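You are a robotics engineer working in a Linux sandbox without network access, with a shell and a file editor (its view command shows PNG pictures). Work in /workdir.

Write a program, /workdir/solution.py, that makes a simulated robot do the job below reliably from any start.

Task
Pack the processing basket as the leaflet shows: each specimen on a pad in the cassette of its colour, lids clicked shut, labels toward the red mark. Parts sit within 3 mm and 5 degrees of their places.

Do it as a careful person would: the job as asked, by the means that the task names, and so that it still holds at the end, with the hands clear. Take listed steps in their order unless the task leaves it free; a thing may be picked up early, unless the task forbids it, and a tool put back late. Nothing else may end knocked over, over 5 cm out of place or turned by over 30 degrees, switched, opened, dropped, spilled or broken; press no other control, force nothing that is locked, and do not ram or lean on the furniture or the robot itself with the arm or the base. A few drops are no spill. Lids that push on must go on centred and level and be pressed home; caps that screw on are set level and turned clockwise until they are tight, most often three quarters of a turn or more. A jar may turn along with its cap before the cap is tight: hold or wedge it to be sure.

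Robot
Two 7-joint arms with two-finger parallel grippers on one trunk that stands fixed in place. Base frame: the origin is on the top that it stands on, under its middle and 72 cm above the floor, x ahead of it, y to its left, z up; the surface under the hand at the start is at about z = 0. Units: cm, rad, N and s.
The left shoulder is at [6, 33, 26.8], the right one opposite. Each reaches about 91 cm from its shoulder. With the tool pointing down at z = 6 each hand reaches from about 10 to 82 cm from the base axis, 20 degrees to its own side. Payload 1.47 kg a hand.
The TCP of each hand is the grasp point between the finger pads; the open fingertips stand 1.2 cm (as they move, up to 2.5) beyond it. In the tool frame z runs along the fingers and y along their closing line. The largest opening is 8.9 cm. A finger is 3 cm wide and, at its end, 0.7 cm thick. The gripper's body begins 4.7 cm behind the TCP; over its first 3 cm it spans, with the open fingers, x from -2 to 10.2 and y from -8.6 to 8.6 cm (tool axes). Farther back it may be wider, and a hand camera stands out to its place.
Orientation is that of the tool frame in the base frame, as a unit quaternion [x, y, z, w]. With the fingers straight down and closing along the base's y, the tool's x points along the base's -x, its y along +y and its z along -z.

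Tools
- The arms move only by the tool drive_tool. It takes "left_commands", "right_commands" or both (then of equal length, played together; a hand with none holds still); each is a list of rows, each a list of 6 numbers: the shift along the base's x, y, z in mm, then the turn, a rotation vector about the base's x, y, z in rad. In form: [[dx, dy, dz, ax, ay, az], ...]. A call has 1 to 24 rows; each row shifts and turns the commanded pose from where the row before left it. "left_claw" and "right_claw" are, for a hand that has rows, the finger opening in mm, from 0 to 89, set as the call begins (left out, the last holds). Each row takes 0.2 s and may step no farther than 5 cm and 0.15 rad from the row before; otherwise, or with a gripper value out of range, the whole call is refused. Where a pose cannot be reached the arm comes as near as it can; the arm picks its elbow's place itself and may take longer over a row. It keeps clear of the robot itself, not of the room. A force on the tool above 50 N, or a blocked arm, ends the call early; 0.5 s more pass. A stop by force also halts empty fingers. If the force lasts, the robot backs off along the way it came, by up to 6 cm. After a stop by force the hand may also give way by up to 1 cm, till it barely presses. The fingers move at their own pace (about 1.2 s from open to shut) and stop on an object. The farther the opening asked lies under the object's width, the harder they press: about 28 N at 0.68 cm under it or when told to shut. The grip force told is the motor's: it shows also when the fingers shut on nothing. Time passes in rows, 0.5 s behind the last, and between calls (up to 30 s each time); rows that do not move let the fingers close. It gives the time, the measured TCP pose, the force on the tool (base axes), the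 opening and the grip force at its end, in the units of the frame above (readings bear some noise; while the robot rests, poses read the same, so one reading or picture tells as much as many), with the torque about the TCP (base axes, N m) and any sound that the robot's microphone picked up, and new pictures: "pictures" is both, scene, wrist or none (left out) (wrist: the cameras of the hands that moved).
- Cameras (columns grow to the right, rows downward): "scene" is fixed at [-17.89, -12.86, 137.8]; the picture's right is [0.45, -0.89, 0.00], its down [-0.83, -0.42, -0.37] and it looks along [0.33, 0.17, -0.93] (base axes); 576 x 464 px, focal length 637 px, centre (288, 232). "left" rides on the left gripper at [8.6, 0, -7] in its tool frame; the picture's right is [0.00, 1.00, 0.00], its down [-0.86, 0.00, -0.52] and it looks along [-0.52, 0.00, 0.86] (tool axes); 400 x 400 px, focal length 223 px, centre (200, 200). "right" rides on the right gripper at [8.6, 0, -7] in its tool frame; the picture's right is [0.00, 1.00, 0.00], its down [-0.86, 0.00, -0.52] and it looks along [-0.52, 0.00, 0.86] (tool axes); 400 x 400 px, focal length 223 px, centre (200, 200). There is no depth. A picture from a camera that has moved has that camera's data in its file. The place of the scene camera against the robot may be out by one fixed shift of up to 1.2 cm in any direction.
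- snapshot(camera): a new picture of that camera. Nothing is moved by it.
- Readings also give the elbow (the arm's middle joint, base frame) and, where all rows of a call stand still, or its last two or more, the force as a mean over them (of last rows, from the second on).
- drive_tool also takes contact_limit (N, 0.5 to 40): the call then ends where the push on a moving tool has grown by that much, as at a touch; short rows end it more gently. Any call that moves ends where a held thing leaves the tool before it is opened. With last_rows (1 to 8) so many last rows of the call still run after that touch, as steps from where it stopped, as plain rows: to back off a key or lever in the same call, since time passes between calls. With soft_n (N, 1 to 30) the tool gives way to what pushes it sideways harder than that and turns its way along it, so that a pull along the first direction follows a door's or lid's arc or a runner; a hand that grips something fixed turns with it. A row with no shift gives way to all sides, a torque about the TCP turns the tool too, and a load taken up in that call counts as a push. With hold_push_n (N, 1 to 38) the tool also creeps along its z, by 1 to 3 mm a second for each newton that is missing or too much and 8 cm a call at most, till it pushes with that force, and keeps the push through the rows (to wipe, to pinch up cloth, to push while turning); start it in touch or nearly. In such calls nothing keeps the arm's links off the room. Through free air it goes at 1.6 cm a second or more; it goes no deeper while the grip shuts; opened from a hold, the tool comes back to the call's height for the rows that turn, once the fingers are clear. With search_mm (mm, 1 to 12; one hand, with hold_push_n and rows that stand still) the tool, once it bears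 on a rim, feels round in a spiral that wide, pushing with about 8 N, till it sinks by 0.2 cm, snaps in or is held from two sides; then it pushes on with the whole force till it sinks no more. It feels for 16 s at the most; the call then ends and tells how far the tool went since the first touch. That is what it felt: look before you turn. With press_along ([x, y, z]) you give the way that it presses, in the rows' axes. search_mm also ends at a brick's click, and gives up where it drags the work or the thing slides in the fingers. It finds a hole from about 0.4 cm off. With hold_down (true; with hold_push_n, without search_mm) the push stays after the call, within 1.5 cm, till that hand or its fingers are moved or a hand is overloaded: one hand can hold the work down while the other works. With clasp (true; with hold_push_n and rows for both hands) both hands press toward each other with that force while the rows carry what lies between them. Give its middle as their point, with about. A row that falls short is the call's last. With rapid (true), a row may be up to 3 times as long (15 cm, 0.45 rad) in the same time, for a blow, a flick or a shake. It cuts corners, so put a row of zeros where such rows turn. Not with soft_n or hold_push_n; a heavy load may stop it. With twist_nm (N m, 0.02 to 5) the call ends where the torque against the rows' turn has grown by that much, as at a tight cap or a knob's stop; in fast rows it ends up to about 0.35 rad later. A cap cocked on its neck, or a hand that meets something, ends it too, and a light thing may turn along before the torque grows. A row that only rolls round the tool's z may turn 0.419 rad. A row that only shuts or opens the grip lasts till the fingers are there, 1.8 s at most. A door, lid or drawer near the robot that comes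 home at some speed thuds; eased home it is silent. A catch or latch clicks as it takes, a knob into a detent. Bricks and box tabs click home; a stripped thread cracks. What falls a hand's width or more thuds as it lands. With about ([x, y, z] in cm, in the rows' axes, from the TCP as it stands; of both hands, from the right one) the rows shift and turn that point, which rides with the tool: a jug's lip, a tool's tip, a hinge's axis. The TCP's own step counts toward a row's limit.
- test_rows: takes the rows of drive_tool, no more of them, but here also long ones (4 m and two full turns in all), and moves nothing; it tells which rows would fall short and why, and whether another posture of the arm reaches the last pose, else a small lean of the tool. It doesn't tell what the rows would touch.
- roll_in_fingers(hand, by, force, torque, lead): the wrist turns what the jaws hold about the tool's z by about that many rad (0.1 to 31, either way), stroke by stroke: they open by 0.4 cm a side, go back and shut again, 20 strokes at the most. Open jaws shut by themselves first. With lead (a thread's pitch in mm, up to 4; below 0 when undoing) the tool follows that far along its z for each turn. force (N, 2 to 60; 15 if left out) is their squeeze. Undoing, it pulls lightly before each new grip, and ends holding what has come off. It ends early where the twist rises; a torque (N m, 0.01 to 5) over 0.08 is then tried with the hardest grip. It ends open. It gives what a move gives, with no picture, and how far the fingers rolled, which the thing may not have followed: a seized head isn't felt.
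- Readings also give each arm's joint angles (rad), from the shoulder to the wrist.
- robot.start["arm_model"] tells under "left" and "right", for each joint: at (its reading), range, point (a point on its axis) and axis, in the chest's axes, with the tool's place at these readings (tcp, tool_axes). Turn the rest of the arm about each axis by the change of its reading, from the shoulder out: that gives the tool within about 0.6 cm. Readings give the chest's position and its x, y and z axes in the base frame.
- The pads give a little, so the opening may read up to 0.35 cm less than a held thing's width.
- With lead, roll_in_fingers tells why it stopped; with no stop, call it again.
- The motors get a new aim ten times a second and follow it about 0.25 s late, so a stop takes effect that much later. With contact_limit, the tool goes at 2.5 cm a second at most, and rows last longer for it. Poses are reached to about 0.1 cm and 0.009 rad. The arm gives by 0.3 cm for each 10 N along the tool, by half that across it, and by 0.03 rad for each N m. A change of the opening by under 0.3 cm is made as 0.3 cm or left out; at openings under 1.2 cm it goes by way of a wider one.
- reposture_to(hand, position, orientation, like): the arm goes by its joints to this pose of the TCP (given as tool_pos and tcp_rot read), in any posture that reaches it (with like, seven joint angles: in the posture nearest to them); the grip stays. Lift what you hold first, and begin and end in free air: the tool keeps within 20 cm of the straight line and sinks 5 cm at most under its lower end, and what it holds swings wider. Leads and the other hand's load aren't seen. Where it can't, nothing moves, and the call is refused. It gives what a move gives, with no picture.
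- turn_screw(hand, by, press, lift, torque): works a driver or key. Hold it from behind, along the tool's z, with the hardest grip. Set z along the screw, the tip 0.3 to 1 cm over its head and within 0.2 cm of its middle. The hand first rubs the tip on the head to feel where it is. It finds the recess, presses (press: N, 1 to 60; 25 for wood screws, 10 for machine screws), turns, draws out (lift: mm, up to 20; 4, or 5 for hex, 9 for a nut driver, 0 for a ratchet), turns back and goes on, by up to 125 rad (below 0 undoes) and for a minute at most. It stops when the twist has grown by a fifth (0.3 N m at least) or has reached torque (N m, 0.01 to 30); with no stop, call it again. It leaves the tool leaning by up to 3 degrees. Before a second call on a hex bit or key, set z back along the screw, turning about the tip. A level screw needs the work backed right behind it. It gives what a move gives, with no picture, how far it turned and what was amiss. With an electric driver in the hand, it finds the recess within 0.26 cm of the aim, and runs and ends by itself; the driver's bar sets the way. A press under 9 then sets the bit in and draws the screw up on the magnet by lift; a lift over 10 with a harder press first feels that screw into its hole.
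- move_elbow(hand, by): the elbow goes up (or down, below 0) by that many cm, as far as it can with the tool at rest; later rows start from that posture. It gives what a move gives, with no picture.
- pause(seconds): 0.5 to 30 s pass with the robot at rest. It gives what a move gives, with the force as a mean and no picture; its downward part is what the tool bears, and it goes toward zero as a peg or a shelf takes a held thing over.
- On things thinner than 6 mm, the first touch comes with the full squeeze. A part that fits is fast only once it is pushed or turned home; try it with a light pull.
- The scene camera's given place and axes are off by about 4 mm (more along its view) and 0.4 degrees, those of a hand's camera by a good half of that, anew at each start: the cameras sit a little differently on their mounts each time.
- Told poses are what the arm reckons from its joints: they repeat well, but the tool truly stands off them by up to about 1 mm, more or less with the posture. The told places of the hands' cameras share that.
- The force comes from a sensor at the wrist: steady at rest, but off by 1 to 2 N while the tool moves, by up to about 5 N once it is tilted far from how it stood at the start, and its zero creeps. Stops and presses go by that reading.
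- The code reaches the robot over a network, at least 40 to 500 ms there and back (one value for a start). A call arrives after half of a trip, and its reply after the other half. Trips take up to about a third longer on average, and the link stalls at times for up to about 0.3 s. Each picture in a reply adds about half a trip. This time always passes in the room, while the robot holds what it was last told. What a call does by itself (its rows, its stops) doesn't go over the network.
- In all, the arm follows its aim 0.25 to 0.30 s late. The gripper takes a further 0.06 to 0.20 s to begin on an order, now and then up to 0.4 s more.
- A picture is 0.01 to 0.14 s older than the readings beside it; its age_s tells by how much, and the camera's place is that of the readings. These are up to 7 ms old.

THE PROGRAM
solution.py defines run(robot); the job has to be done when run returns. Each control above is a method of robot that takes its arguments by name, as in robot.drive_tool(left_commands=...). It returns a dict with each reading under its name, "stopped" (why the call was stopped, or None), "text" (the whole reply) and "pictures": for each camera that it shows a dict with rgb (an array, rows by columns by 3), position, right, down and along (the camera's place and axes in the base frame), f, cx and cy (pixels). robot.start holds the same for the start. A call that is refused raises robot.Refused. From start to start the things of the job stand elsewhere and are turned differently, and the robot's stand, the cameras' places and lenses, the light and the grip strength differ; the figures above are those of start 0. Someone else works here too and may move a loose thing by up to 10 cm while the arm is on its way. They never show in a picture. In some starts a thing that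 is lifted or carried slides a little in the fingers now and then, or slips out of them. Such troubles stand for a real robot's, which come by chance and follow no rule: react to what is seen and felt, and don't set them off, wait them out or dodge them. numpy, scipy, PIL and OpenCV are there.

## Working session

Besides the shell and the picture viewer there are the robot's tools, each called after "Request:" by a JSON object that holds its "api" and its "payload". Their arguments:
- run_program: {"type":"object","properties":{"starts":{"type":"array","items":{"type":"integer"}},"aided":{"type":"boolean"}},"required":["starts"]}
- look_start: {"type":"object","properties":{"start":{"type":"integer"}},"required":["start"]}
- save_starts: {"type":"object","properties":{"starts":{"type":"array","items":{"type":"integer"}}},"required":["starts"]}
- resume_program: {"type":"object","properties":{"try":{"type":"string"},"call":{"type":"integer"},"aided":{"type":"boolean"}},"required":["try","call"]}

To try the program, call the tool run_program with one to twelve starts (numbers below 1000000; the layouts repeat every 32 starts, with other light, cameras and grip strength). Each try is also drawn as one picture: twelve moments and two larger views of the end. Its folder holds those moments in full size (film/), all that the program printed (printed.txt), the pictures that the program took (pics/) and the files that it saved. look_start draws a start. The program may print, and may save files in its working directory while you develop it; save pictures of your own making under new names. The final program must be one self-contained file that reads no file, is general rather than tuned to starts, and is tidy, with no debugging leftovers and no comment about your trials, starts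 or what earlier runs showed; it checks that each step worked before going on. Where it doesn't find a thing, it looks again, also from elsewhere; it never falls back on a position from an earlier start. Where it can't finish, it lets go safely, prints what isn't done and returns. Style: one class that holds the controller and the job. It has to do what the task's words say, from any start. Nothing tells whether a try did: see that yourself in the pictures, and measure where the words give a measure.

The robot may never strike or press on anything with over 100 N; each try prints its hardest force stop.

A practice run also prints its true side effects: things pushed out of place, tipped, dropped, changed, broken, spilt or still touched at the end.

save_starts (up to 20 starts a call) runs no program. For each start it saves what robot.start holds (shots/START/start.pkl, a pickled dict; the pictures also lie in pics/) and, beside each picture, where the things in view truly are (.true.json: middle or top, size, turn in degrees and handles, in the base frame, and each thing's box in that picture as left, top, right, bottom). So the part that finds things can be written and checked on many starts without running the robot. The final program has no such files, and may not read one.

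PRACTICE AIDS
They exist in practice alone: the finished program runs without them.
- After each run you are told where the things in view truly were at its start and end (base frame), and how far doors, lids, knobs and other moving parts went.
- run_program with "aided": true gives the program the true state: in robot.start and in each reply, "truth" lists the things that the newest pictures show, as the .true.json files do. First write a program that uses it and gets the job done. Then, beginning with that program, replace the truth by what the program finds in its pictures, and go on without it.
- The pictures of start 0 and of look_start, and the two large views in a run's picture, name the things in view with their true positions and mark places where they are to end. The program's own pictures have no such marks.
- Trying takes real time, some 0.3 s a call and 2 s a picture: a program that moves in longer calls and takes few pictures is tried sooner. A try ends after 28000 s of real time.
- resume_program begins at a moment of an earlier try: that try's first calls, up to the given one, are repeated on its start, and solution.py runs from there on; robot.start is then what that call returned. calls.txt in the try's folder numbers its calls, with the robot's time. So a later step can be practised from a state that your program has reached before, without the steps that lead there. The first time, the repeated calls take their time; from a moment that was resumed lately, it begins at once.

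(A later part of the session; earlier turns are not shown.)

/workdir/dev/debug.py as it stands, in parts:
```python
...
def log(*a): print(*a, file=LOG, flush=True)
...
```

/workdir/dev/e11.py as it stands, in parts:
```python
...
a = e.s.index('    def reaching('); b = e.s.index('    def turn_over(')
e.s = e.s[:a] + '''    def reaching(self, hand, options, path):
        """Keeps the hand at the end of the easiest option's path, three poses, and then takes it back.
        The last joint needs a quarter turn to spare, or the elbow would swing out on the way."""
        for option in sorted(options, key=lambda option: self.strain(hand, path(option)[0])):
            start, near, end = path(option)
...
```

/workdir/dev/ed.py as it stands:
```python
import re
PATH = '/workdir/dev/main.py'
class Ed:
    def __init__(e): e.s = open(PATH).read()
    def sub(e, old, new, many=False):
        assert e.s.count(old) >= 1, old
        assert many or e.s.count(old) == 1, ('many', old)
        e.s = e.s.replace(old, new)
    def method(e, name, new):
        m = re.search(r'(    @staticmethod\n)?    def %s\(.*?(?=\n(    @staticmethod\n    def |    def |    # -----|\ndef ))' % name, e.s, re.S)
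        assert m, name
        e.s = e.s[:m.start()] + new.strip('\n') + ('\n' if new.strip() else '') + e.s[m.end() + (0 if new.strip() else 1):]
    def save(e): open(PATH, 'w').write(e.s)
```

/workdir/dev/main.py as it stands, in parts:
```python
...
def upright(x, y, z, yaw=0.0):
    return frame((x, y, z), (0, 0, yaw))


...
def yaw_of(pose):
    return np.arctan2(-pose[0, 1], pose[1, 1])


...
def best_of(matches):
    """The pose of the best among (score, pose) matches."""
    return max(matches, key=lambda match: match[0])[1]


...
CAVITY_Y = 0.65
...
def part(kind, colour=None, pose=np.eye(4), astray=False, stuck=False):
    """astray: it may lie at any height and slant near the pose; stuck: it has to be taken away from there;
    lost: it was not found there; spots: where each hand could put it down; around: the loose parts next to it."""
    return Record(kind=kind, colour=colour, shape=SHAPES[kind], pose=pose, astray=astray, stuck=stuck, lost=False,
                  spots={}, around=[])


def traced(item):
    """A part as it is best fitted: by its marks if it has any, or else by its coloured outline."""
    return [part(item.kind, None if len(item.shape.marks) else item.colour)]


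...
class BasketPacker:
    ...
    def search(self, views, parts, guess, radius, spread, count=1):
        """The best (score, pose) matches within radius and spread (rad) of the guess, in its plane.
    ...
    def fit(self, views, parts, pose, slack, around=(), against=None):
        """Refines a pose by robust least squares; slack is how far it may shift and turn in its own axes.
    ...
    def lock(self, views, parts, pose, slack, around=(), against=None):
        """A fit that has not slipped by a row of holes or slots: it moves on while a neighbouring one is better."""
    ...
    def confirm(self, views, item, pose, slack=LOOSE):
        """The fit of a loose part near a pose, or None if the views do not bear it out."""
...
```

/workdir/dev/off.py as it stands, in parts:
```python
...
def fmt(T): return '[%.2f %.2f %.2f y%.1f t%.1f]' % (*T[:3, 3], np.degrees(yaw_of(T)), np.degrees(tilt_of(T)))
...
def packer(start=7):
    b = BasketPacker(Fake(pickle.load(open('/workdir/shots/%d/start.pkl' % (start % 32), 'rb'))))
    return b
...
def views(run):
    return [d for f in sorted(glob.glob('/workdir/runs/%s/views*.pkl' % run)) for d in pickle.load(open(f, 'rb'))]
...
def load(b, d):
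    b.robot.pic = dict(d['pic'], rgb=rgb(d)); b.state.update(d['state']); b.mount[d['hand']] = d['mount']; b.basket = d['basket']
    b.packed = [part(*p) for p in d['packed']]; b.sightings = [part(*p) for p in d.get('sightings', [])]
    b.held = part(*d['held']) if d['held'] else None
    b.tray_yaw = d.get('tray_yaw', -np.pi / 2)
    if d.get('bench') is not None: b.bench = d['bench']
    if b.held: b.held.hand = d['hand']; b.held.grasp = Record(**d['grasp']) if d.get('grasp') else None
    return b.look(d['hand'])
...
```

```bash
cd /workdir; sed -n 960,1260p dev/main.py
```

```text
        strip = [(x, -y, 0.7) for x in np.linspace(-1.8, 1.8, 9) for y in (4.3, 4.5, 4.7)]
        turned = self.basket @ upright(0, 0, 0, np.pi)
        here, there = (max(self.sample(view, view.maps['red'], carry(pose, strip)).mean() for view in views)
                       for pose in (self.basket, turned))
        if there > here:
            self.basket = turned
        return max(here, there) > 2 * min(here, there) + 0.1

    # ------------------------------------------------------------------ picking

    def headroom(self, item, pose, width):
        """How far back along its axis the tool must stay for its fingers to clear the table and what lies around."""
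        half = (width + GRIPS[item.kind].room) / 2
        section = [(y, 0) for y in np.arange(width / 2 + 0.1, half + 0.6, 0.25)] + [(half + y, z) for y, z in FLANK]
        points = carry(pose, [(x, side * y, finger_tip(width) - z)
                              for x in np.linspace(-1.5, 1.5, 11) for side in (1, -1) for y, z in section])
        lifts = [0, (points[:, 2].min() - min(item.pose[2, 3], 0.4)) / pose[2, 2]]
        for p in item.around + self.placed(self.packed if apart(pose, self.basket) < 20 else [], self.basket):
            enter, leave = pierce(p.pose, p.shape.solids, points, -pose[:3, 2])
            lifts += list(leave[enter < leave] + 0.05)
        return max(lifts)

    def grasps(self, item):
        """Ways to hold a part: the tool's pose in its frame, the width held, where the fingers go, and a cost.
        Only the proper ones, upright and in the middle, are good to pack with."""
        grip = GRIPS[item.kind]
        for crosswise, flip, side, lean in product((0, 1), (1, -1), (0, 1, -1), (0, -0.2, 0.2, -0.35, 0.4, -0.6, 0.6, 0.8)):
            width, length = (grip.length, grip.width) if crosswise else (grip.width, grip.length)
            if width > 8.5:
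                continue
            tips = 0.15 if crosswise and item.kind == 'cassette' else grip.tips
            middle = upright(0, 0, tips, grip.across + (crosswise + flip - 1) * np.pi / 2) @ DOWN
            pose = (middle @ frame((flip * side * min(1.7, length / 2 - 1), 0, 0), (0, lean, 0))
                    @ upright(np.clip(5 * lean, -1.5, 1.5), 0, -finger_tip(width)))
            lift = self.headroom(item, item.pose @ pose, width)
            pose = pose @ upright(0, 0, -lift)
            edge = np.linspace(-length / 2, length / 2, 41) * (item.kind != 'specimen')
            x, _, z = carry(inv(pose) @ middle, [(x, 0, tips - item.shape.size[2]) for x in edge]).T
            bite = finger_tip(width) - z[abs(x) < 1.5].min(initial=9)
            if bite > 0.15:
                makeshift = 1.5 * crosswise + abs(side) + 3 * abs(lean)
                yield Record(pose=pose, width=width, spot=(crosswise, side), proper=not makeshift,
                             cost=makeshift + 3 * bool(makeshift) + min(lift / bite, 1 / bite))

    @staticmethod
    def alike(item, pose):
        """The poses in which a part looks and fits as in this one."""
        return [pose @ upright(0, 0, 0, turn) for turn in np.arange(0, 6, item.shape.period)]

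    def hover(self, item, target, failed):
        """Brings over the part the hand that can most easily take it, shunning the spots where it failed."""
        def way(hand, grasp):
            low = item.pose @ grasp.pose
            alone = self.strain(hand, low)
            places = self.alike(item, self.basket @ target) if grasp.proper and alone < np.inf else []
            cost, later = min([(alone + 3 + 3 * grasp.proper, [])] + [(self.strain(hand, low, pose @ grasp.pose),
                              [pose @ grasp.pose]) for pose in places], key=lambda option: option[0])
            shunned = sum(3 * (spot == grasp.spot) + (spot[0] == grasp.spot[0]) for spot in failed)
            return cost + grasp.cost + shunned + 0.3 * (hand in self.parked), hand, grasp, later

        grasps = list(self.grasps(item))
        for choice, limit in (([grasp for grasp in grasps if grasp.proper], 7), (grasps, 40)):
            ways = sorted((way(hand, grasp) for hand in HANDS for grasp in choice), key=lambda way: way[0])
            for cost, item.hand, item.grasp, later in ways[:8]:
                low = item.pose @ item.grasp.pose
                if cost < limit:
                    if item.kind in UPTURNED.values():
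                        self.find_spots(self.other(item.hand), item)
                    if item.stuck or not (later and self.lies_flat(item)):
                        self.find_spots(item.hand, item)
                    self.make_way(item.hand)
                    self.rise(item.hand)
                    self.set_opening(item.hand, item.grasp.width + GRIPS[item.kind].room)
                    if self.travel(item.hand, self.above(low, 7), [low], later):
                        return True
        return False

    @staticmethod
    def resting(item, pose):
        """Snaps a measured pose to the surface that the part lies on."""
        rest = min(GRIPS[item.kind].rests, key=lambda z: abs(z - pose[2, 3]))
        if tilt_of(pose) > (0.2 if item.kind == 'specimen' else 0.07):
            return pose
        return upright(*pose[:2, 3], rest if abs(rest - pose[2, 3]) < 0.25 else pose[2, 3], yaw_of(pose))

    @staticmethod
    def lies_flat(item):
        return tilt_of(item.pose) < 0.07 and item.pose[2, 3] < 1.5

    def sight(self, item):
        """A view from above that bears out the part, or None; for a mere likeness the hand goes closer."""
        for step in (6, 0):
            view = self.look(item.hand)
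            if item.astray or self.inspect(view, item):
                return view
            if not (step and self.detect(view, item, item.pose[:2, 3], 3)):
                break
            self.feel(item.hand, self.aim[item.hand] @ upright(0, 0, step), 0.5, 8)
        return None

    def pick(self, item, target):
        """Looks until the part is found lying still, then takes it, unless it has fallen into its place.
        False if it is not there or cannot be taken."""
        failed = []
        for _ in range(7):
            if item.astray and not self.examine(item):
                return False
            if item.astray and not item.stuck and self.is_lodged(item, target):
                return True
            if not self.hover(item, target, failed):
                break
            before, high = item.pose, self.sight(item)
            if not high:
                item.astray = True
            elif apart(before, item.pose) < 2 and norm(turn_of(inv(before) @ item.pose)) < 0.3 \
                    and self.crowding(item.hand, item.pose @ item.grasp.pose) < np.inf:
                if self.close_on(item, high, 0.1 * bool(failed)):
                    return True
                failed.append(item.grasp.spot)
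        return False

    def close_on(self, item, high, sink):
        """Comes down on a part, looking again from close by, then grips it (deeper by sink) and lifts it a little."""
        hand, grasp, grip = item.hand, item.grasp, GRIPS[item.kind]
        ready = grasp.pose @ upright(0, 0, grip.tips - item.shape.size[2] - 1.3)
        if self.feel(hand, item.pose @ ready, 0.5, 8):
            return False
        fit = self.fit([high, self.look(hand)], traced(item), item.pose, LOOSE, self.placed(self.packed, self.basket))
        if fit.share > 0.7:
            item.pose = self.resting(item, fit.pose)
        elif not item.astray:
            return False
        low = item.pose @ grasp.pose @ upright(0, 0, sink)
        self.feel(hand, item.pose @ ready, 0.5, 8)
        touched = self.feel(hand, low, 0.25)
        if not touched and norm(miss := (low - self.tool(hand))[:3, 3]) > 0.1:
            touched = self.feel(hand, frame(miss) @ low)
        if self.tool(hand)[2, 3] < low[2, 3] + 0.3 + 2 * sink:
            if touched:  # the fingertips swing forward as they close
                self.move(hand, self.aim[hand] @ upright(0, 0, -0.12 - 0.4 * abs(low[2, 1])))
            self.set_opening(hand, grasp.width - grip.squeeze)
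            if abs(self.width(hand) - grasp.width) < 0.25:
                if item.kind == 'pad' and item.pose[2, 3] == grip.rests[-1] and not item.astray:
                    self.tray_yaw += wrap(yaw_of(item.pose) - self.tray_yaw, np.pi)
                item.origin, item.pose = item.pose, inv(self.tool(hand)) @ item.pose
                item.pose[1, 3] = 0
                self.held, self.clicked, item.stuck = item, False, False
                if not self.feel(hand, self.aim[hand] @ upright(0, 0, -2.5), 0.5, 8):
                    return True
                self.held, item.pose, item.astray = None, item.origin, True
            self.set_opening(hand, grasp.width + grip.room)
        return False

    def check_hold(self, hand):
        item = self.held
        if item and item.hand == hand and self.width(hand) < item.grasp.width - GRIPS[item.kind].squeeze + 0.12:
            self.held, item.pose, item.astray = None, self.tool(hand) @ item.pose, True
            self.drive(hand, self.between(self.aim[hand], raised(self.aim[hand], 1), 0.2))
            raise Setback(f'the {item.kind} left the fingers')

    def let_go(self):
        item, self.held = self.held, None
        item.pose = self.tool(item.hand) @ item.pose
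        item.astray = not self.lies_flat(item)
        self.set_opening(item.hand, item.grasp.width + 0.7)
        self.move(item.hand, self.aim[item.hand] @ upright(0, 0, -2), step=0.7)

    def find_spots(self, hand, item):
        """Looks round for poses on the bench with only plain surface under and around the part, toward the basket."""
        if hand in item.spots:
            return
        self.make_way(hand)
        half, spots = item.shape.size[:2] / 2 + 2, []
        ground = carry(self.bench, np.dstack(np.meshgrid(*(np.arange(*ends, 1 / 3) for ends in BENCH), 0.2)))
        square = np.dstack(np.meshgrid(*[np.arange(-42, 43) / 3] * 2, 0))
        plain = np.zeros(ground.shape[:2], 'u1')
        for bearing in sorted((-0.8, -0.3, 0.3, 0.8), key=lambda bearing: abs(bearing - self.polar(hand, item.pose)[1])):
            station = self.outward(hand, 42, bearing, 24)
            if len(distinct(spots, 3)) > 3 or self.overhang(station) or not self.travel(hand, station):
                continue
            self.set_opening(hand, 8.9)
            view = self.look(hand)
            smooth = cv2.GaussianBlur(np.log(view.rgb + 10), (0, 0), 1)
            busy = cv2.morphologyEx(smooth, cv2.MORPH_GRADIENT, np.ones((3, 3))).max(2)
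            seen = self.visible(view, ground.reshape(-1, 3), []).reshape(plain.shape)
            seen = cv2.erode(seen.astype('u1'), np.ones((7, 7))) > 0
            plain[seen] = self.sample(view, busy, ground)[seen] < 0.1
            for yaw in self.tray_yaw + np.arange(4) * np.pi / 4:
                patch = (abs(carry(upright(0, 0, 0, yaw_of(self.bench) - yaw), square)[..., :2]) < half).all(2)
                free = cv2.erode(plain, patch.astype('u1'), borderValue=0)[::4, ::4]
                poses = [upright(x, y, 0, yaw) for x, y, _ in ground[::4, ::4][free > 0]]
                spots += [(-apart(pose, item.pose) - 1.3 * apart(pose, self.basket), pose) for pose in poses
                          if 22 < self.polar(hand, pose)[0] < 56 and apart(pose, self.basket) > 17]
        item.spots[hand] = [pose for _, pose in distinct(spots, 3)[:8]]

    def set_aside(self):
        """Puts the held part down where it can be taken anew: on a clear spot, back where it lay, or right below."""
        item, hand = self.held, self.held.hand
        lows = [min((spot @ upright(0, 0, 0, turn) @ inv(item.pose) for turn in (0, np.pi)),
                    key=lambda pose: self.strain(hand, pose)) for spot in item.spots.get(hand, ())]
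        lows = [low for low in lows if self.strain(hand, low) < 10] + [item.origin @ inv(item.pose)]
        while self.held:
            with suppress(Setback):
                low = lows.pop(0) if (chosen := bool(lows)) else at_height(self.aim[hand], 3)
                if not chosen or self.travel(hand, self.above(low), [low]):
                    if not self.feel(hand, raised(low, 1.5), 0.5, 8):
                        self.feel(hand, raised(low, -1), 0.3)
                    self.let_go()

    def make_room(self, item, target):
        """Draws a part that lies in the basket away from its walls; elsewhere puts aside one of the loose parts
        that hem it in. False if there is none to be taken."""
        if self.in_basket(item.pose):
            x, _, z = carry(inv(self.basket), item.pose[:3, 3])
            self.slide(item, upright(*carry(self.basket, (np.clip(x, -5.3, 5.3), 0, z)), yaw_of(item.pose)))
            return True
        for other in item.around:
            if self.pick(other, target):
                self.set_aside()
                self.sightings.append(part(other.kind, other.colour, other.pose, other.astray))
                return True
        return False

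    @contextmanager
    def reaching(self, hand, options, path):
        """Keeps the hand at the end of the easiest option's path, three poses, and then takes it back.
        The last joint needs a quarter turn to spare, or the elbow would swing out on the way."""
        for option in sorted(options, key=lambda option: self.strain(hand, path(option)[0])):
            start, near, end = path(option)
            if all(joints[6] > -1.3 for _, joints in self.plans(hand, [start])[:1]) \
                    and self.travel(hand, start) and self.reachable(hand, [near, end]):
                with ExitStack() as way_back:
                    way_back.callback(self.move, hand, start)
                    self.move(hand, near)
                    way_back.callback(self.move, hand, near)
                    if not self.feel(hand, end, 0.5, 8):
                        yield option
                        return
        raise Setback('the hands cannot meet')

    def turn_over(self, kind, colour):
        """Rights the held part: the hands turn toward each other, and the other one takes it by its free sides."""
        item, grip = self.held, GRIPS[kind]
        meeting = min((upright(38, y, 21) for y in (-5, -10, 0, 5, 10, 15)),
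                      key=lambda pose: self.overhang(pose, ((0, 45, 0), (0, -45, 0))))
        giver, taker = item.hand, self.other(item.hand)
        side, width = 1 if taker == 'left' else -1, grip.width + grip.length - item.grasp.width

        def path(hold, *stages):
            return [meeting @ frame((0, side * y, 0), (side * quarters * np.pi / 2, 0, 0)) @ hold for y, quarters in stages]

        self.set_opening(taker, width + 1.2)
        turns = [upright(0, 0, 0, k * np.pi / 2) for k in range(4)]
        holds = [upright(0, 0, finger_tip(width) - 0.1, grip.across + (k + item.grasp.spot[0]) * np.pi / 2) @ DOWN
                 for k in (1, -1)]
        with self.reaching(giver, turns, lambda turn: path(turn @ inv(item.pose), (-25, 0), (-8, 1), (0, 1))) as turn:
            righted = turn @ upright(0, 0, SHAPES[kind].size[2]) @ DOWN
            with self.reaching(taker, holds, lambda hold: path(righted @ hold, (25, 2), (8, 1), (0, 1))) as hold:
                self.set_opening(taker, width - grip.squeeze)
                if abs(self.width(taker) - width) > 0.25:
                    self.set_opening(taker, width + 1.2)
                    raise Setback(f'the {kind} could not be passed on')
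                self.let_go()
                item.kind, item.colour, item.shape = kind, colour, SHAPES[kind]
                self.held, item.hand, item.pose, item.grasp = item, taker, inv(hold), Record(width=width, proper=False)
        self.make_way(taker)

    # ------------------------------------------------------------------ placing

    def measure_hold(self, view, against=None):
        """Updates how the part sits in the fingers; returns it as it stands in the room."""
        item = self.held
        alone, expected = [part(item.kind, item.colour)], view.tool @ item.pose
        axis = int(GRIPS[item.kind].across == 0)
        slack = np.array([0.5, 0.5, 0.1 if item.kind == 'pad' else 0.3, 0.005, 0.005, 0.005])
        slack[axis], slack[3 + axis] = 0.04, 0.06
        best = self.fit([view], traced(item), expected, slack, against=against)
        if best.share < 0.85 or len(item.shape.marks):
            guesses = [raised(expected, -drop) @ frame(turn=pitch * np.eye(3)[axis])
                       for drop in (0, 0.35, 0.7) for pitch in (0, 0.06, -0.06, 0.13, -0.13)]
            pose = best_of(self.search([view], alone, guess, 1.5, 0)[0] for guess in guesses)
            best = max(best, self.fit([view], traced(item), pose, slack, against=against), key=lambda fit: fit.count)
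        if best.share < 0.5:
            raise Setback(f'the {item.kind} is not seen in the fingers')
        item.pose = inv(view.tool) @ best.pose
        slip = item.pose @ item.grasp.pose
        if tilt_of(slip) > 0.16 or norm(slip[:2, 3]) > 1:
            raise Setback(f'the {item.kind} has slid too far in the fingers')
        return part(item.kind, item.colour, best.pose)

    def release_pose(self, item, target):
        """The tool pose at which the held part is let go: seated, or with the fingertips on its cassette's rim."""
        pose = target @ inv(item.pose)
        if item.kind in INLAYS:
            rim = self.basket[2, 3] + self.cassette_at(inv(self.basket) @ target).pose[2, 3] + 1.7
            pose = at_height(pose, rim + finger_tip(self.width(item.hand)))
        return raised(pose, 0.1) if item.kind == 'lid' else pose

    def cassette_at(self, target):
        """The uppermost cassette on the target's side of the basket."""
        return [p for p in self.packed if p.kind == 'cassette' and p.pose[0, 3] * target[0, 3] > 0][-1]
```

```bash
cd /workdir; sed -n 1260,1490p dev/main.py; cat dev/t_cas.py; cat dev/off.py
```

```text
        return [p for p in self.packed if p.kind == 'cassette' and p.pose[0, 3] * target[0, 3] > 0][-1]

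    def backdrop(self, item, target):
        """The colour against which a part shows in its place."""
        return self.cassette_at(target).colour if item.kind == 'pad' else 'teal' if item.kind == 'specimen' else None

    def viewpoints(self, item, low):
        """Poses near the place of release from which the camera sees past the held part."""
        top = at_height(low, max(self.above(low)[2, 3], low[2, 3] + 5.5))
        if item.kind in PLATES:
            return sorted((top @ upright(-3, side * 12, 0) for side in (1, -1)), key=lambda pose: self.strain(item.hand, pose))
        return [top @ upright(-back, 0, 0) for back in (5, 2.5, 0)]

    def approach(self, item, target):
        """Carries the part to a viewpoint at the basket and looks until the basket is found standing still."""
        hand = item.hand
        for _ in range(5):
            before = self.basket
            goals = sorted(self.alike(item, target), key=lambda goal: self.strain(hand, before @ goal @ inv(item.pose)))
            for goal in goals:
                low = self.release_pose(item, before @ goal)
                if any(self.travel(hand, pose, [at_height(low, pose[2, 3]), low]) for pose in self.viewpoints(item, low)):
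                    break
            else:
                raise Setback(f'the place of the {item.kind} is out of reach')
            view = self.look(hand)
            held = self.measure_hold(view)
            if not self.track_basket(view, [held]):
                self.seek_basket(hand)
            elif apart(before, self.basket) < 0.5 and abs(wrap(yaw_of(before) - yaw_of(self.basket))) < 0.06:
                return goal
        raise Setback('the basket was not found standing still')

    def seek_basket(self, hand):
        """Looks for the basket from higher up and from the sides."""
        for x, y in ((-4, 0), (-4, 12), (-4, -12), (8, 0), (-14, 0)):
            if self.travel(hand, at_height(self.centred(hand, self.basket), 20) @ upright(x, y, 0)):
                view = self.look(hand)
                if self.track_basket(view, self.placed([self.held], view.tool) if self.held else []):
                    return
        raise Setback('the basket is lost from sight')

    def settle(self, hand, goal):
        """Moves to a pose and takes out what the arm then misses of it."""
        self.move(hand, goal)
        for _ in range(2):
            miss = (goal - self.tool(hand))[:3, 3] * (1, 1, 0)
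            if norm(miss) > 0.05:
                self.move(hand, frame(miss) @ self.aim[hand])

    def lower(self, item, goal):
        """Sets the held part down, feeling round if it catches on an edge; False if it does not get there."""
        hand, grip = item.hand, GRIPS[item.kind]
        low = self.release_pose(item, self.basket @ goal)
        self.move(hand, at_height(low, self.aim[hand][2, 3]))
        if self.feel(hand, raised(low, grip.entry), 0.5, 8):
            return False
        view = self.look(hand)
        held = self.measure_hold(view, self.backdrop(item, goal))
        fit = self.fit([view], self.packed, self.basket, LEVEL, [held])
        if fit.probes > 30 and fit.share < 0.4:
            return False
        low = self.release_pose(item, self.basket @ goal)
        self.settle(hand, raised(low, grip.entry - 0.3))
        for x, y in NUDGES:
            if x or y:
                self.settle(hand, at_height(low @ upright(x, y, 0), self.aim[hand][2, 3] + 0.3))
            self.feel(hand, at_height(self.aim[hand], low[2, 3] - 0.5))
            gap = self.tool(hand)[2, 3] - low[2, 3]
            if gap < grip.play:
                if item.kind not in INLAYS and gap > 0.2:
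                    self.drive(hand, [self.aim[hand]] * int(6 + 5 * gap), hold_push_n=10)
                return gap > -0.4
        return False

    def place(self, item, target):
        """Brings the held part to its place and lets go."""
        for _ in range(2):
            goal = self.approach(item, target)
            if self.lower(item, goal):
                self.let_go()
                item.pose = self.basket @ goal
                return
        raise Setback(f'the {item.kind} did not go into its place')

    def offset(self, item, target):
        """The pose of a loose part relative to its place."""
        offset = inv(self.basket @ target) @ item.pose
        turn = yaw_of(offset)
        return offset @ upright(0, 0, 0, wrap(turn, item.shape.period) * (item.kind != 'specimen') - turn)

    def is_lodged(self, item, target):
        """Whether a loose part lies so near its place that it can be slid or pressed home."""
        if item.kind in UPTURNED.values():
            return False
        offset = self.offset(item, target)
        if item.kind in INLAYS:
            return norm(offset[:2, 3]) < 1.6 and offset[2, 3] < 1 and abs(yaw_of(offset)) < 0.3
        return norm(offset[:2, 3]) < 0.33 and offset[2, 3] < GRIPS[item.kind].play and abs(yaw_of(offset)) < 0.07

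    def view_seat(self, item):
        """Updates the pose of a part that should lie in its place; False if it does not show there.
        A plate hides the basket, so it is viewed from where the basket was."""
        hand, goal = item.hand, inv(self.basket) @ item.pose
        plate, inlay = item.kind in PLATES, item.kind in INLAYS
        self.rise(hand, 3.5)
        viewpoint = at_height(self.viewpoints(item, self.centred(hand, item.pose))[0], self.aim[hand][2, 3] + 3 * plate)
        if self.reachable(hand, [viewpoint]):
            self.move(hand, viewpoint)
        view = self.look(hand)
        if not plate:
            self.track_basket(view, [item], wide=False)
        slack = (0.3, 0.3, 0.05, 0.01, 0.01, 0.05) if inlay else (0.3, 0.3, 0.2, 0.03, 0.03, 0.05)
        locate = self.fit if plate else self.lock
        fit = locate([view], traced(item), self.basket @ goal, slack, self.placed(self.packed, self.basket),
                     self.backdrop(item, goal))
        if fit.share > 0.6:
            item.pose = fit.pose
        return fit.share > 0.6

    def touch(self, item):
        """Sets the shut fingertips on the middle of a part in the basket."""
        hand = item.hand
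        self.make_way(hand)
        self.rise(hand)
        self.set_opening(hand, 0)
        face = upright(*carry(item.pose, (0, 0, GRIPS[item.kind].press)), yaw_of(self.basket))
        lows = [raised(face, finger_tip(0)) @ upright(0, 0, 0, turn) @ DOWN for turn in (np.pi / 2, -np.pi / 2)]
        for low in sorted(lows, key=lambda pose: norm(turn_of(inv(self.aim[hand]) @ pose))):
            if self.travel(hand, self.above(low, 3), [low]):
                if self.feel(hand, raised(low, 0.7), 0.5, 8) or self.feel(hand, raised(low, -1)):
                    return True
        return False

    def press(self, item, *forces):
        """Presses a part home with one force after another; True once it has clicked."""
        for force in forces if self.touch(item) else ():
            if not self.clicked:
                self.drive(item.hand, [self.aim[item.hand]] * 6, hold_push_n=force)
        return self.clicked

    def slide(self, item, goal):
        """Draws a part in the basket to a level pose under a light push."""
        if self.touch(item):
            start = self.aim[item.hand]
            end = at_height(goal @ inv(levelled(item.pose)) @ start, start[2, 3])
            self.drive(item.hand, [start] * 3 + self.between(start, end, 0.12) + [end] * 3, hold_push_n=4)
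            item.pose = goal

    def seat(self, item, target):
        """Makes sure that the part sits in its place, sliding or pressing it home if need be."""
        for limit in (0.16, 0.2, 0.24, 0.28):
            if not any(locate(item) and self.is_lodged(item, target) for locate in (self.view_seat, self.examine)):
                break
            offset = self.offset(item, target)
            home = abs(offset[2, 3]) / 0.35 + tilt_of(offset) / 0.09 < 1.3
            if item.kind == 'lid':
                home = home and self.press(item, 14, 26, 38)
            elif item.kind in INLAYS:
                home = home and norm(offset[:2, 3]) < (limit if item.kind == 'specimen' else 0.28)
                if not home:
                    self.slide(item, item.pose @ inv(offset))
            elif not home:
                self.press(item, 14)
                item.pose = item.pose @ inv(offset)
            if home:
                return self.packed.append(part(item.kind, item.colour, target @ at_height(levelled(offset), 0)))
        item.stuck = True
        raise Setback(f'the {item.kind} does not sit in its place')

    def note(self, *_):
        pass

    def install(self, kind, colour, target):
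        """Fetches a part and puts it at the target, a pose in the basket's frame.
        A part that was put down or dropped on the way is the first to be tried again."""
        problem = Setback(f'no {kind} was found that could be taken')
        for item in islice(self.survey(kind, colour), 12):
            try:
                if self.pick(item, target):
                    if item.kind != kind:
                        self.turn_over(kind, colour)
                    if self.held and item.grasp.proper:
                        self.place(item, target)
                    if not self.held:
                        return self.seat(item, target)
                elif item.lost or not self.make_room(item, target):
                    continue
            except Setback as setback:
                problem, item.astray, item.stuck = setback, True, item.stuck or bool(self.held)
                self.note(setback)
            if self.held:
                self.set_aside()
            self.sightings.insert(0, part(kind, colour, item.pose, item.astray or item.kind != kind, item.stuck))
        raise problem

    # ------------------------------------------------------------------ the job

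    def target(self, kind, x, z):
        """A place of the leaflet in the basket's frame, allowing for how the parts under it have come to sit."""
        place = upright(x, 0, z)
        if kind == 'cassette':
            return at_height([p for p in self.packed if p.kind in ('basket', 'tier')][-1].pose @ place, z)
        if kind not in PLATES:
            place = self.cassette_at(place).pose @ upright(0, CAVITY_Y, z)
        if kind == 'specimen':
            place[:2, 3] = (place[:2, 3] + (x, CAVITY_Y)) / 2
        return place

    def run(self):
        try:
            self.find_bench()
            self.find_basket()
            for kind, colour, x, z in LEAFLET:
                self.install(kind, colour, self.target(kind, x, z))
            print('The basket is packed.')
        except Setback as setback:
            left = [f'{colour} {kind}' if colour else kind for kind, colour, *_ in LEAFLET[len(self.packed) - 1:]]
            print(f'Stopped, as {setback}. Not packed:', ', '.join(left))
        self.withdraw()

    def withdraw(self):
        """Takes both hands out of the way."""
        for hand in sorted(HANDS, key=lambda hand: hand in self.parked):
            with suppress(Setback):
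                self.park(hand)


def run(robot):
    BasketPacker(robot).run()
from off import *
import os,re
rng=np.random.default_rng(0); R=[]; n=0
for run in sorted(os.listdir('../runs')):
    if run[:3] not in ('028','029','030','031','033'): continue
    V=views(run); b=packer(int(run[9:])); S=[]
    se=b.search
    def spy(*a):
        r=se(*a); S.append(r[0][0]); return r
    b.search=spy
    for l in open('../runs/%s/log.txt'%run):
        if l.startswith('=='): col=l.split()[2]
        m=re.search(r'v(\d+) inspect \d+:cassette \w+ \[(\S+) (\S+)',l)
        if not m: continue
        d=V[int(m[1])]; v=load(b,d)
        t=min([t for t in d['truth'] if 'large' in t['name']],key=lambda t:norm(np.array(t['centre'][:2])-(float(m[2]),float(m[3]))))
        T=upright(*t['centre'][:2],0.4 if t['centre'][2]>1.1 else 0,np.radians(t['yaw']))
        if t['tilt']>1 or norm(np.array(t['centre'][:2])-(float(m[2]),float(m[3])))>4: continue
        for k in range(2):
            g=T@upright(*rng.normal(0,0.2,2),0,rng.normal(0,0.03)); S.clear()
            f=b.confirm([v],part('cassette',col),g)
            e=inv(T)@f.pose if f else np.eye(4)
            R.append([f.share if f else 0,norm(e[:3,3]),abs(yaw_of(e)),max(S[0::2])-max(S[1::2])])
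            if (R[-1][0]<0.85 or R[-1][1]>0.4 or R[-1][2]>0.1) and (n:=n+1)<14: print(run,m[1],col,fmt(e),np.array(R[-1]),np.array(S))
R=np.array(R); print(len(R),R.min(0),R.max(0),np.sort(R[:,3])[[0,1,2,5,20,200]])
# offline replay of recorded views
import sys, pickle, time, glob
sys.path.insert(0, '/workdir/dev')
from main import *
import main
np.set_printoptions(precision=2, suppress=True, linewidth=200)
def fmt(T): return '[%.2f %.2f %.2f y%.1f t%.1f]' % (*T[:3, 3], np.degrees(yaw_of(T)), np.degrees(tilt_of(T)))
class Fake:
    Refused = Exception
    def __init__(s, start): s.start = start
    def snapshot(s, camera): return {'pictures': {camera: s.pic}}
def packer(start=7):
    b = BasketPacker(Fake(pickle.load(open('/workdir/shots/%d/start.pkl' % (start % 32), 'rb'))))
    return b
def bench(b):
    b.robot.pic = b.robot.start['pictures']['scene']; b.find_bench()
def views(run):
    return [d for f in sorted(glob.glob('/workdir/runs/%s/views*.pkl' % run)) for d in pickle.load(open(f, 'rb'))]
def rgb(d):
    im = d['pic']['rgb']
    return im if im.ndim == 3 else cv2.imdecode(im, 1)
def load(b, d):
    b.robot.pic = dict(d['pic'], rgb=rgb(d)); b.state.update(d['state']); b.mount[d['hand']] = d['mount']; b.basket = d['basket']
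    b.packed = [part(*p) for p in d['packed']]; b.sightings = [part(*p) for p in d.get('sightings', [])]
    b.held = part(*d['held']) if d['held'] else None
    b.tray_yaw = d.get('tray_yaw', -np.pi / 2)
    if d.get('bench') is not None: b.bench = d['bench']
    if b.held: b.held.hand = d['hand']; b.held.grasp = Record(**d['grasp']) if d.get('grasp') else None
    return b.look(d['hand'])
def draw(b, view, parts, scale=2.5):
    im = cv2.resize(np.clip(view.rgb[..., ::-1] * 1.2, 0, 255).astype('u1'), None, fx=scale, fy=scale, interpolation=cv2.INTER_CUBIC)
    for p in parts:
        for pts, col in ((p.shape.marks[:, :3], (0, 0, 255)), (p.shape.hull, (255, 0, 255))):
            if len(pts):
                w = carry(p.pose, pts)
                for q, ok in zip(b.project(view, w), b.visible(view, w, parts)):
                    cv2.circle(im, tuple(np.round((q + 0.5) * scale - 0.5).astype(int).tolist()), 2, col if ok else (255, 128, 0), -1)
    return im
```

```bash
cd /workdir/dev; cat > e25.py <<'EOF'
from ed import Ed
e=Ed()
e.sub("""        fit = max((self.lock(views, traced(item), guess, slack, around) for guess in poses), key=lambda fit: fit.count)
""","""        fit = max((self.lock(views, traced(item), guess, slack, around) for guess in poses), key=lambda fit: fit.count)
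        if item.kind == 'cassette':  # turned round about its slots, only its outline differs
            fit.pose = max(fit.pose, fit.pose @ upright(0, 2 * CAVITY_Y, 0, np.pi),
                           key=lambda guess: self.fit(views, alone, guess, FIXED, around).count)
""")
e.sub("""LOOSE = (""","""FIXED = (0.02, 0.02, 0.02, 0.004, 0.004, 0.004)
LOOSE = (""")
e.save()
EOF
python3 e25.py
cat > t_cas.py <<'EOF'
from off import *
import os,re
rng=np.random.default_rng(0); R=[]; n=0
for run in sorted(os.listdir('../runs')):
    if run[:3] not in ('028','029','030','031','033'): continue
    V=views(run); b=packer(int(run[9:])); S=[]
    fi=b.fit
    def spy(*a):
        r=fi(*a)
        if a[3] is FIXED: S.append((r.count,r.probes))
        return r
    b.fit=spy
    for l in open('../runs/%s/log.txt'%run):
        if l.startswith('=='): col=l.split()[2]
        m=re.search(r'v(\d+) inspect \d+:cassette \w+ \[(\S+) (\S+)',l)
        if not m: continue
        d=V[int(m[1])]; v=load(b,d)
        t=min([t for t in d['truth'] if 'large' in t['name']],key=lambda t:norm(np.array(t['centre'][:2])-(float(m[2]),float(m[3]))))
        T=upright(*t['centre'][:2],0.4 if t['centre'][2]>1.1 else 0,np.radians(t['yaw']))
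        if t['tilt']>1 or norm(np.array(t['centre'][:2])-(float(m[2]),float(m[3])))>4: continue
        for k in range(2):
            g=T@upright(*rng.normal(0,0.2,2),0,rng.normal(0,0.03)+k*np.pi); S.clear()
            f=b.confirm([v],part('cassette',col),g)
            e=inv(T)@f.pose if f else np.eye(4)
            R.append([f.share if f else 0,norm(e[:3,3]),abs(yaw_of(e)),abs(S[0][0]-S[1][0])])
            if (R[-1][0]<0.85 or R[-1][1]>0.4 or R[-1][2]>0.1 or R[-1][3]<5) and (n:=n+1)<24: print(run,m[1],col,fmt(e),np.array(R[-1]),np.array(S).tolist())
R=np.array(R); print(len(R),R.min(0),R.max(0),np.sort(R[:,3])[[0,1,2,5,20,200]])
EOF
time python3 t_cas.py
```

```text
028_start89 72 blue [0.06 -0.02 0.03 y0.4 t1.3] [ 0.76  0.07  0.01 29.  ] [[51, 63], [22, 63]]
028_start89 72 blue [0.05 -0.02 0.02 y0.4 t1.4] [ 0.76  0.06  0.01 30.  ] [[52, 63], [22, 63]]
028_start89 73 blue [0.08 -0.03 0.05 y0.1 t1.1] [ 0.85  0.1   0.   30.  ] [[53, 63], [23, 63]]
030_start103 18 green [0.00 0.00 0.00 y-0.0 t0.0] [0. 0. 0. 8.] [[40, 60], [32, 60]]
031_start131 23 green [0.00 0.00 0.00 y-0.0 t0.0] [0. 0. 0. 7.] [[36, 60], [29, 60]]
033_start144 74 orange [0.00 0.00 0.00 y-0.0 t0.0] [ 0.  0.  0. 13.] [[38, 60], [25, 60]]
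033_start144 74 orange [0.00 0.00 0.00 y-0.0 t0.0] [ 0.  0.  0. 12.] [[37, 60], [25, 60]]
596 [0. 0. 0. 7.] [ 1.    0.26  0.02 40.  ] [ 7.  8. 12. 14. 18. 29.]
real	1m28.153s
user	1m27.274s
sys	0m0.679s
```

```bash
cd /workdir/dev; cat > e26.py <<'EOF'
from ed import Ed
e=Ed()
e.sub("""        if item.kind == 'cassette':  # its slots lie off its middle, away from the label
            poses += [self.fit(views, alone, guess, slack, around).pose for guess in poses]
            poses = [best_of(self.search(views, alone, guess, 0.8, 0.11)[0] for guess in poses)]
""","""        if item.kind == 'cassette':
            poses += [self.fit(views, alone, guess, slack, around).pose for guess in poses]
            poses = [self.search(views, alone, guess, 0.8, 0.11)[0][1] for guess in poses]
""")
e.save()
EOF
python3 e26.py; time python3 t_cas.py; cat replay.py; ls ../runs | tail -30
```

```text
028_start89 72 blue [0.06 -0.02 0.03 y0.4 t1.3] [ 0.76  0.07  0.01 29.  ] [[51, 63], [22, 63]]
028_start89 72 blue [0.05 -0.02 0.02 y0.4 t1.4] [ 0.76  0.06  0.01 30.  ] [[52, 63], [22, 63]]
028_start89 73 blue [0.08 -0.03 0.05 y0.1 t1.1] [ 0.85  0.1   0.   30.  ] [[53, 63], [23, 63]]
033_start142 66 blue [0.01 -0.46 0.09 y-179.5 t1.0] [ 0.86  0.47  3.13 10.  ] [[36, 68], [26, 60]]
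033_start142 66 blue [0.01 -0.38 0.09 y-178.4 t16.4] [1.   0.39 3.11 8.  ] [[24, 60], [16, 60]]
596 [0.76 0.05 0.   8.  ] [ 1.    0.47  3.13 40.  ] [ 8. 10. 14. 15. 20. 29.]
# replay.py RUN sigma noise gain : the vision steps on degraded pictures
import sys; sys.path.insert(0,'/workdir/dev')
from off import *
from blur import sigma
import re, collections, warnings
warnings.simplefilter('ignore')
run=sys.argv[1]; S,N,G=map(float,sys.argv[2:5]); V=views(run); b=packer(int(run.split('start')[1])); rng=np.random.default_rng(0)
s0={h:np.median([sigma(rgb(d)) for d in [d for d in V if d['hand']==h][:6]]) for h in HANDS}
def view(i):
    d=V[i]; im=rgb(d).astype('f4'); add=S*S-s0[d['hand']]**2
    if add>0.05: im=cv2.GaussianBlur(im,(0,0),np.sqrt(add))
    im=np.clip(im*G+rng.normal(0,N,im.shape[:2]+(1,))+rng.normal(0,N/2,im.shape),0,255).astype('u1')
    return load(b,dict(d,pic=dict(d['pic'],rgb=im)))
R=collections.defaultdict(list); last=[]
of=b.fit
def fit(*a,**k): f=of(*a,**k); last.append(f); return f
b.fit=fit
def best(): return round(float(max(f.share for f in last)),2) if last else 0
kind='start'; nh=0
for l in open('/workdir/runs/%s/log.txt'%run):
    if l.startswith('=='): n=int(l.split()[1].split(':')[0]); kind,colour,x,z=LEAFLET[n-1]; nh=0
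    m=re.search(r'v(\d+) (inspect|hold|seat|detect|basket) (.*)',l)
    if not m: continue
    i=int(m[1]); last.clear(); P=[upright(*map(float,p[:3]),np.radians(float(p[3]))) for p in re.findall(r'\[([-0-9.]+) (\S+) (\S+) y(\S+) t',l)]
    if m[2]=='detect':
        k,c,rad=m[3].split()[:3]
        if rad=='30' and P:
            v=view(i); Q=b.detect(v,part(k,None if c=='None' else c),carry(v.tool,(-4,0,0))[:2],30)
            R['detect',k].append((round(float(np.mean([any(apart(p,q)<2 for q in Q) for p in P[:1 if k=='basket' else 9]])),2),i))
    elif m[2]=='basket' and kind=='start':
        v=view(i); b.basket=P[0]; ok=b.track_basket(v); R['basket',kind].append((best() if ok else -best(),i))
    elif m[2]=='inspect' and 'True' in l:
        v=view(i); it=part(kind,colour,P[0]@upright(.3,-.3,0,.04)); ok=b.inspect(v,it) and apart(it.pose,P[0])<.3 and (kind!='cassette' or abs(wrap(yaw_of(it.pose)-yaw_of(P[0])))<.1)
        R['inspect',kind].append((best() if ok else -best(),i))
    elif m[2]=='hold':
        v=view(i); nh+=1; low=v.tool[2,3]<12.5 and kind in INLAYS
        try: h=b.measure_hold(v, b.backdrop(b.held,upright(x,0,0)) if low else None); R['hold',kind].append((best(),i))
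        except Setback: R['hold',kind].append((-best(),i)); continue
        if nh==1: last.clear(); ok=b.track_basket(v,[h]); R['basket',kind].append((best() if ok else -best(),i))
    elif m[2]=='seat' and len(V[-1]['packed'])>n:
        v=view(i); goal=V[-1]['packed'][n][2]; it=part(kind,colour,b.basket@goal); it.hand=V[i]['hand']
        b.aim[it.hand]=v.tool; b.rise=b.move=lambda *a: None; b.reachable=lambda *a: False; b.look=lambda h: v
        ok=b.view_seat(it); del b.look
        f=[f for f in last if apart(f.pose,it.pose)<1]; sh=round(float(max(x.share for x in f)),2); R['seat',kind].append((sh if ok else -sh,i))
        o=inv(b.basket@goal)@it.pose; R['seaterr',kind].append((-round(float(max(norm(o[:2,3])/.2,(abs(o[2,3])/.35+tilt_of(o)/.09)/1.3)),2),i))
print(run,s0)
print('; '.join('%s %s %s'%(*k,sorted(r)[:3]) for k,r in sorted(R.items()) if (min(r)[0]<(-0.6 if k[0]=='seaterr' else 0.9))))
030_start124
030_start125
030_start65
030_start96
030_start98
031_start100
031_start121
031_start124
031_start130
031_start131
031_start132
031_start135
031_start137
031_start140
031_start145
031_start150
031_start153
032_start124
033_start128
033_start129
033_start133
033_start134
033_start136
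033_start138
033_start139
033_start141
033_start142
033_start143
033_start144
033_start146
real	3m2.111s
user	3m1.851s
sys	0m0.387s
```

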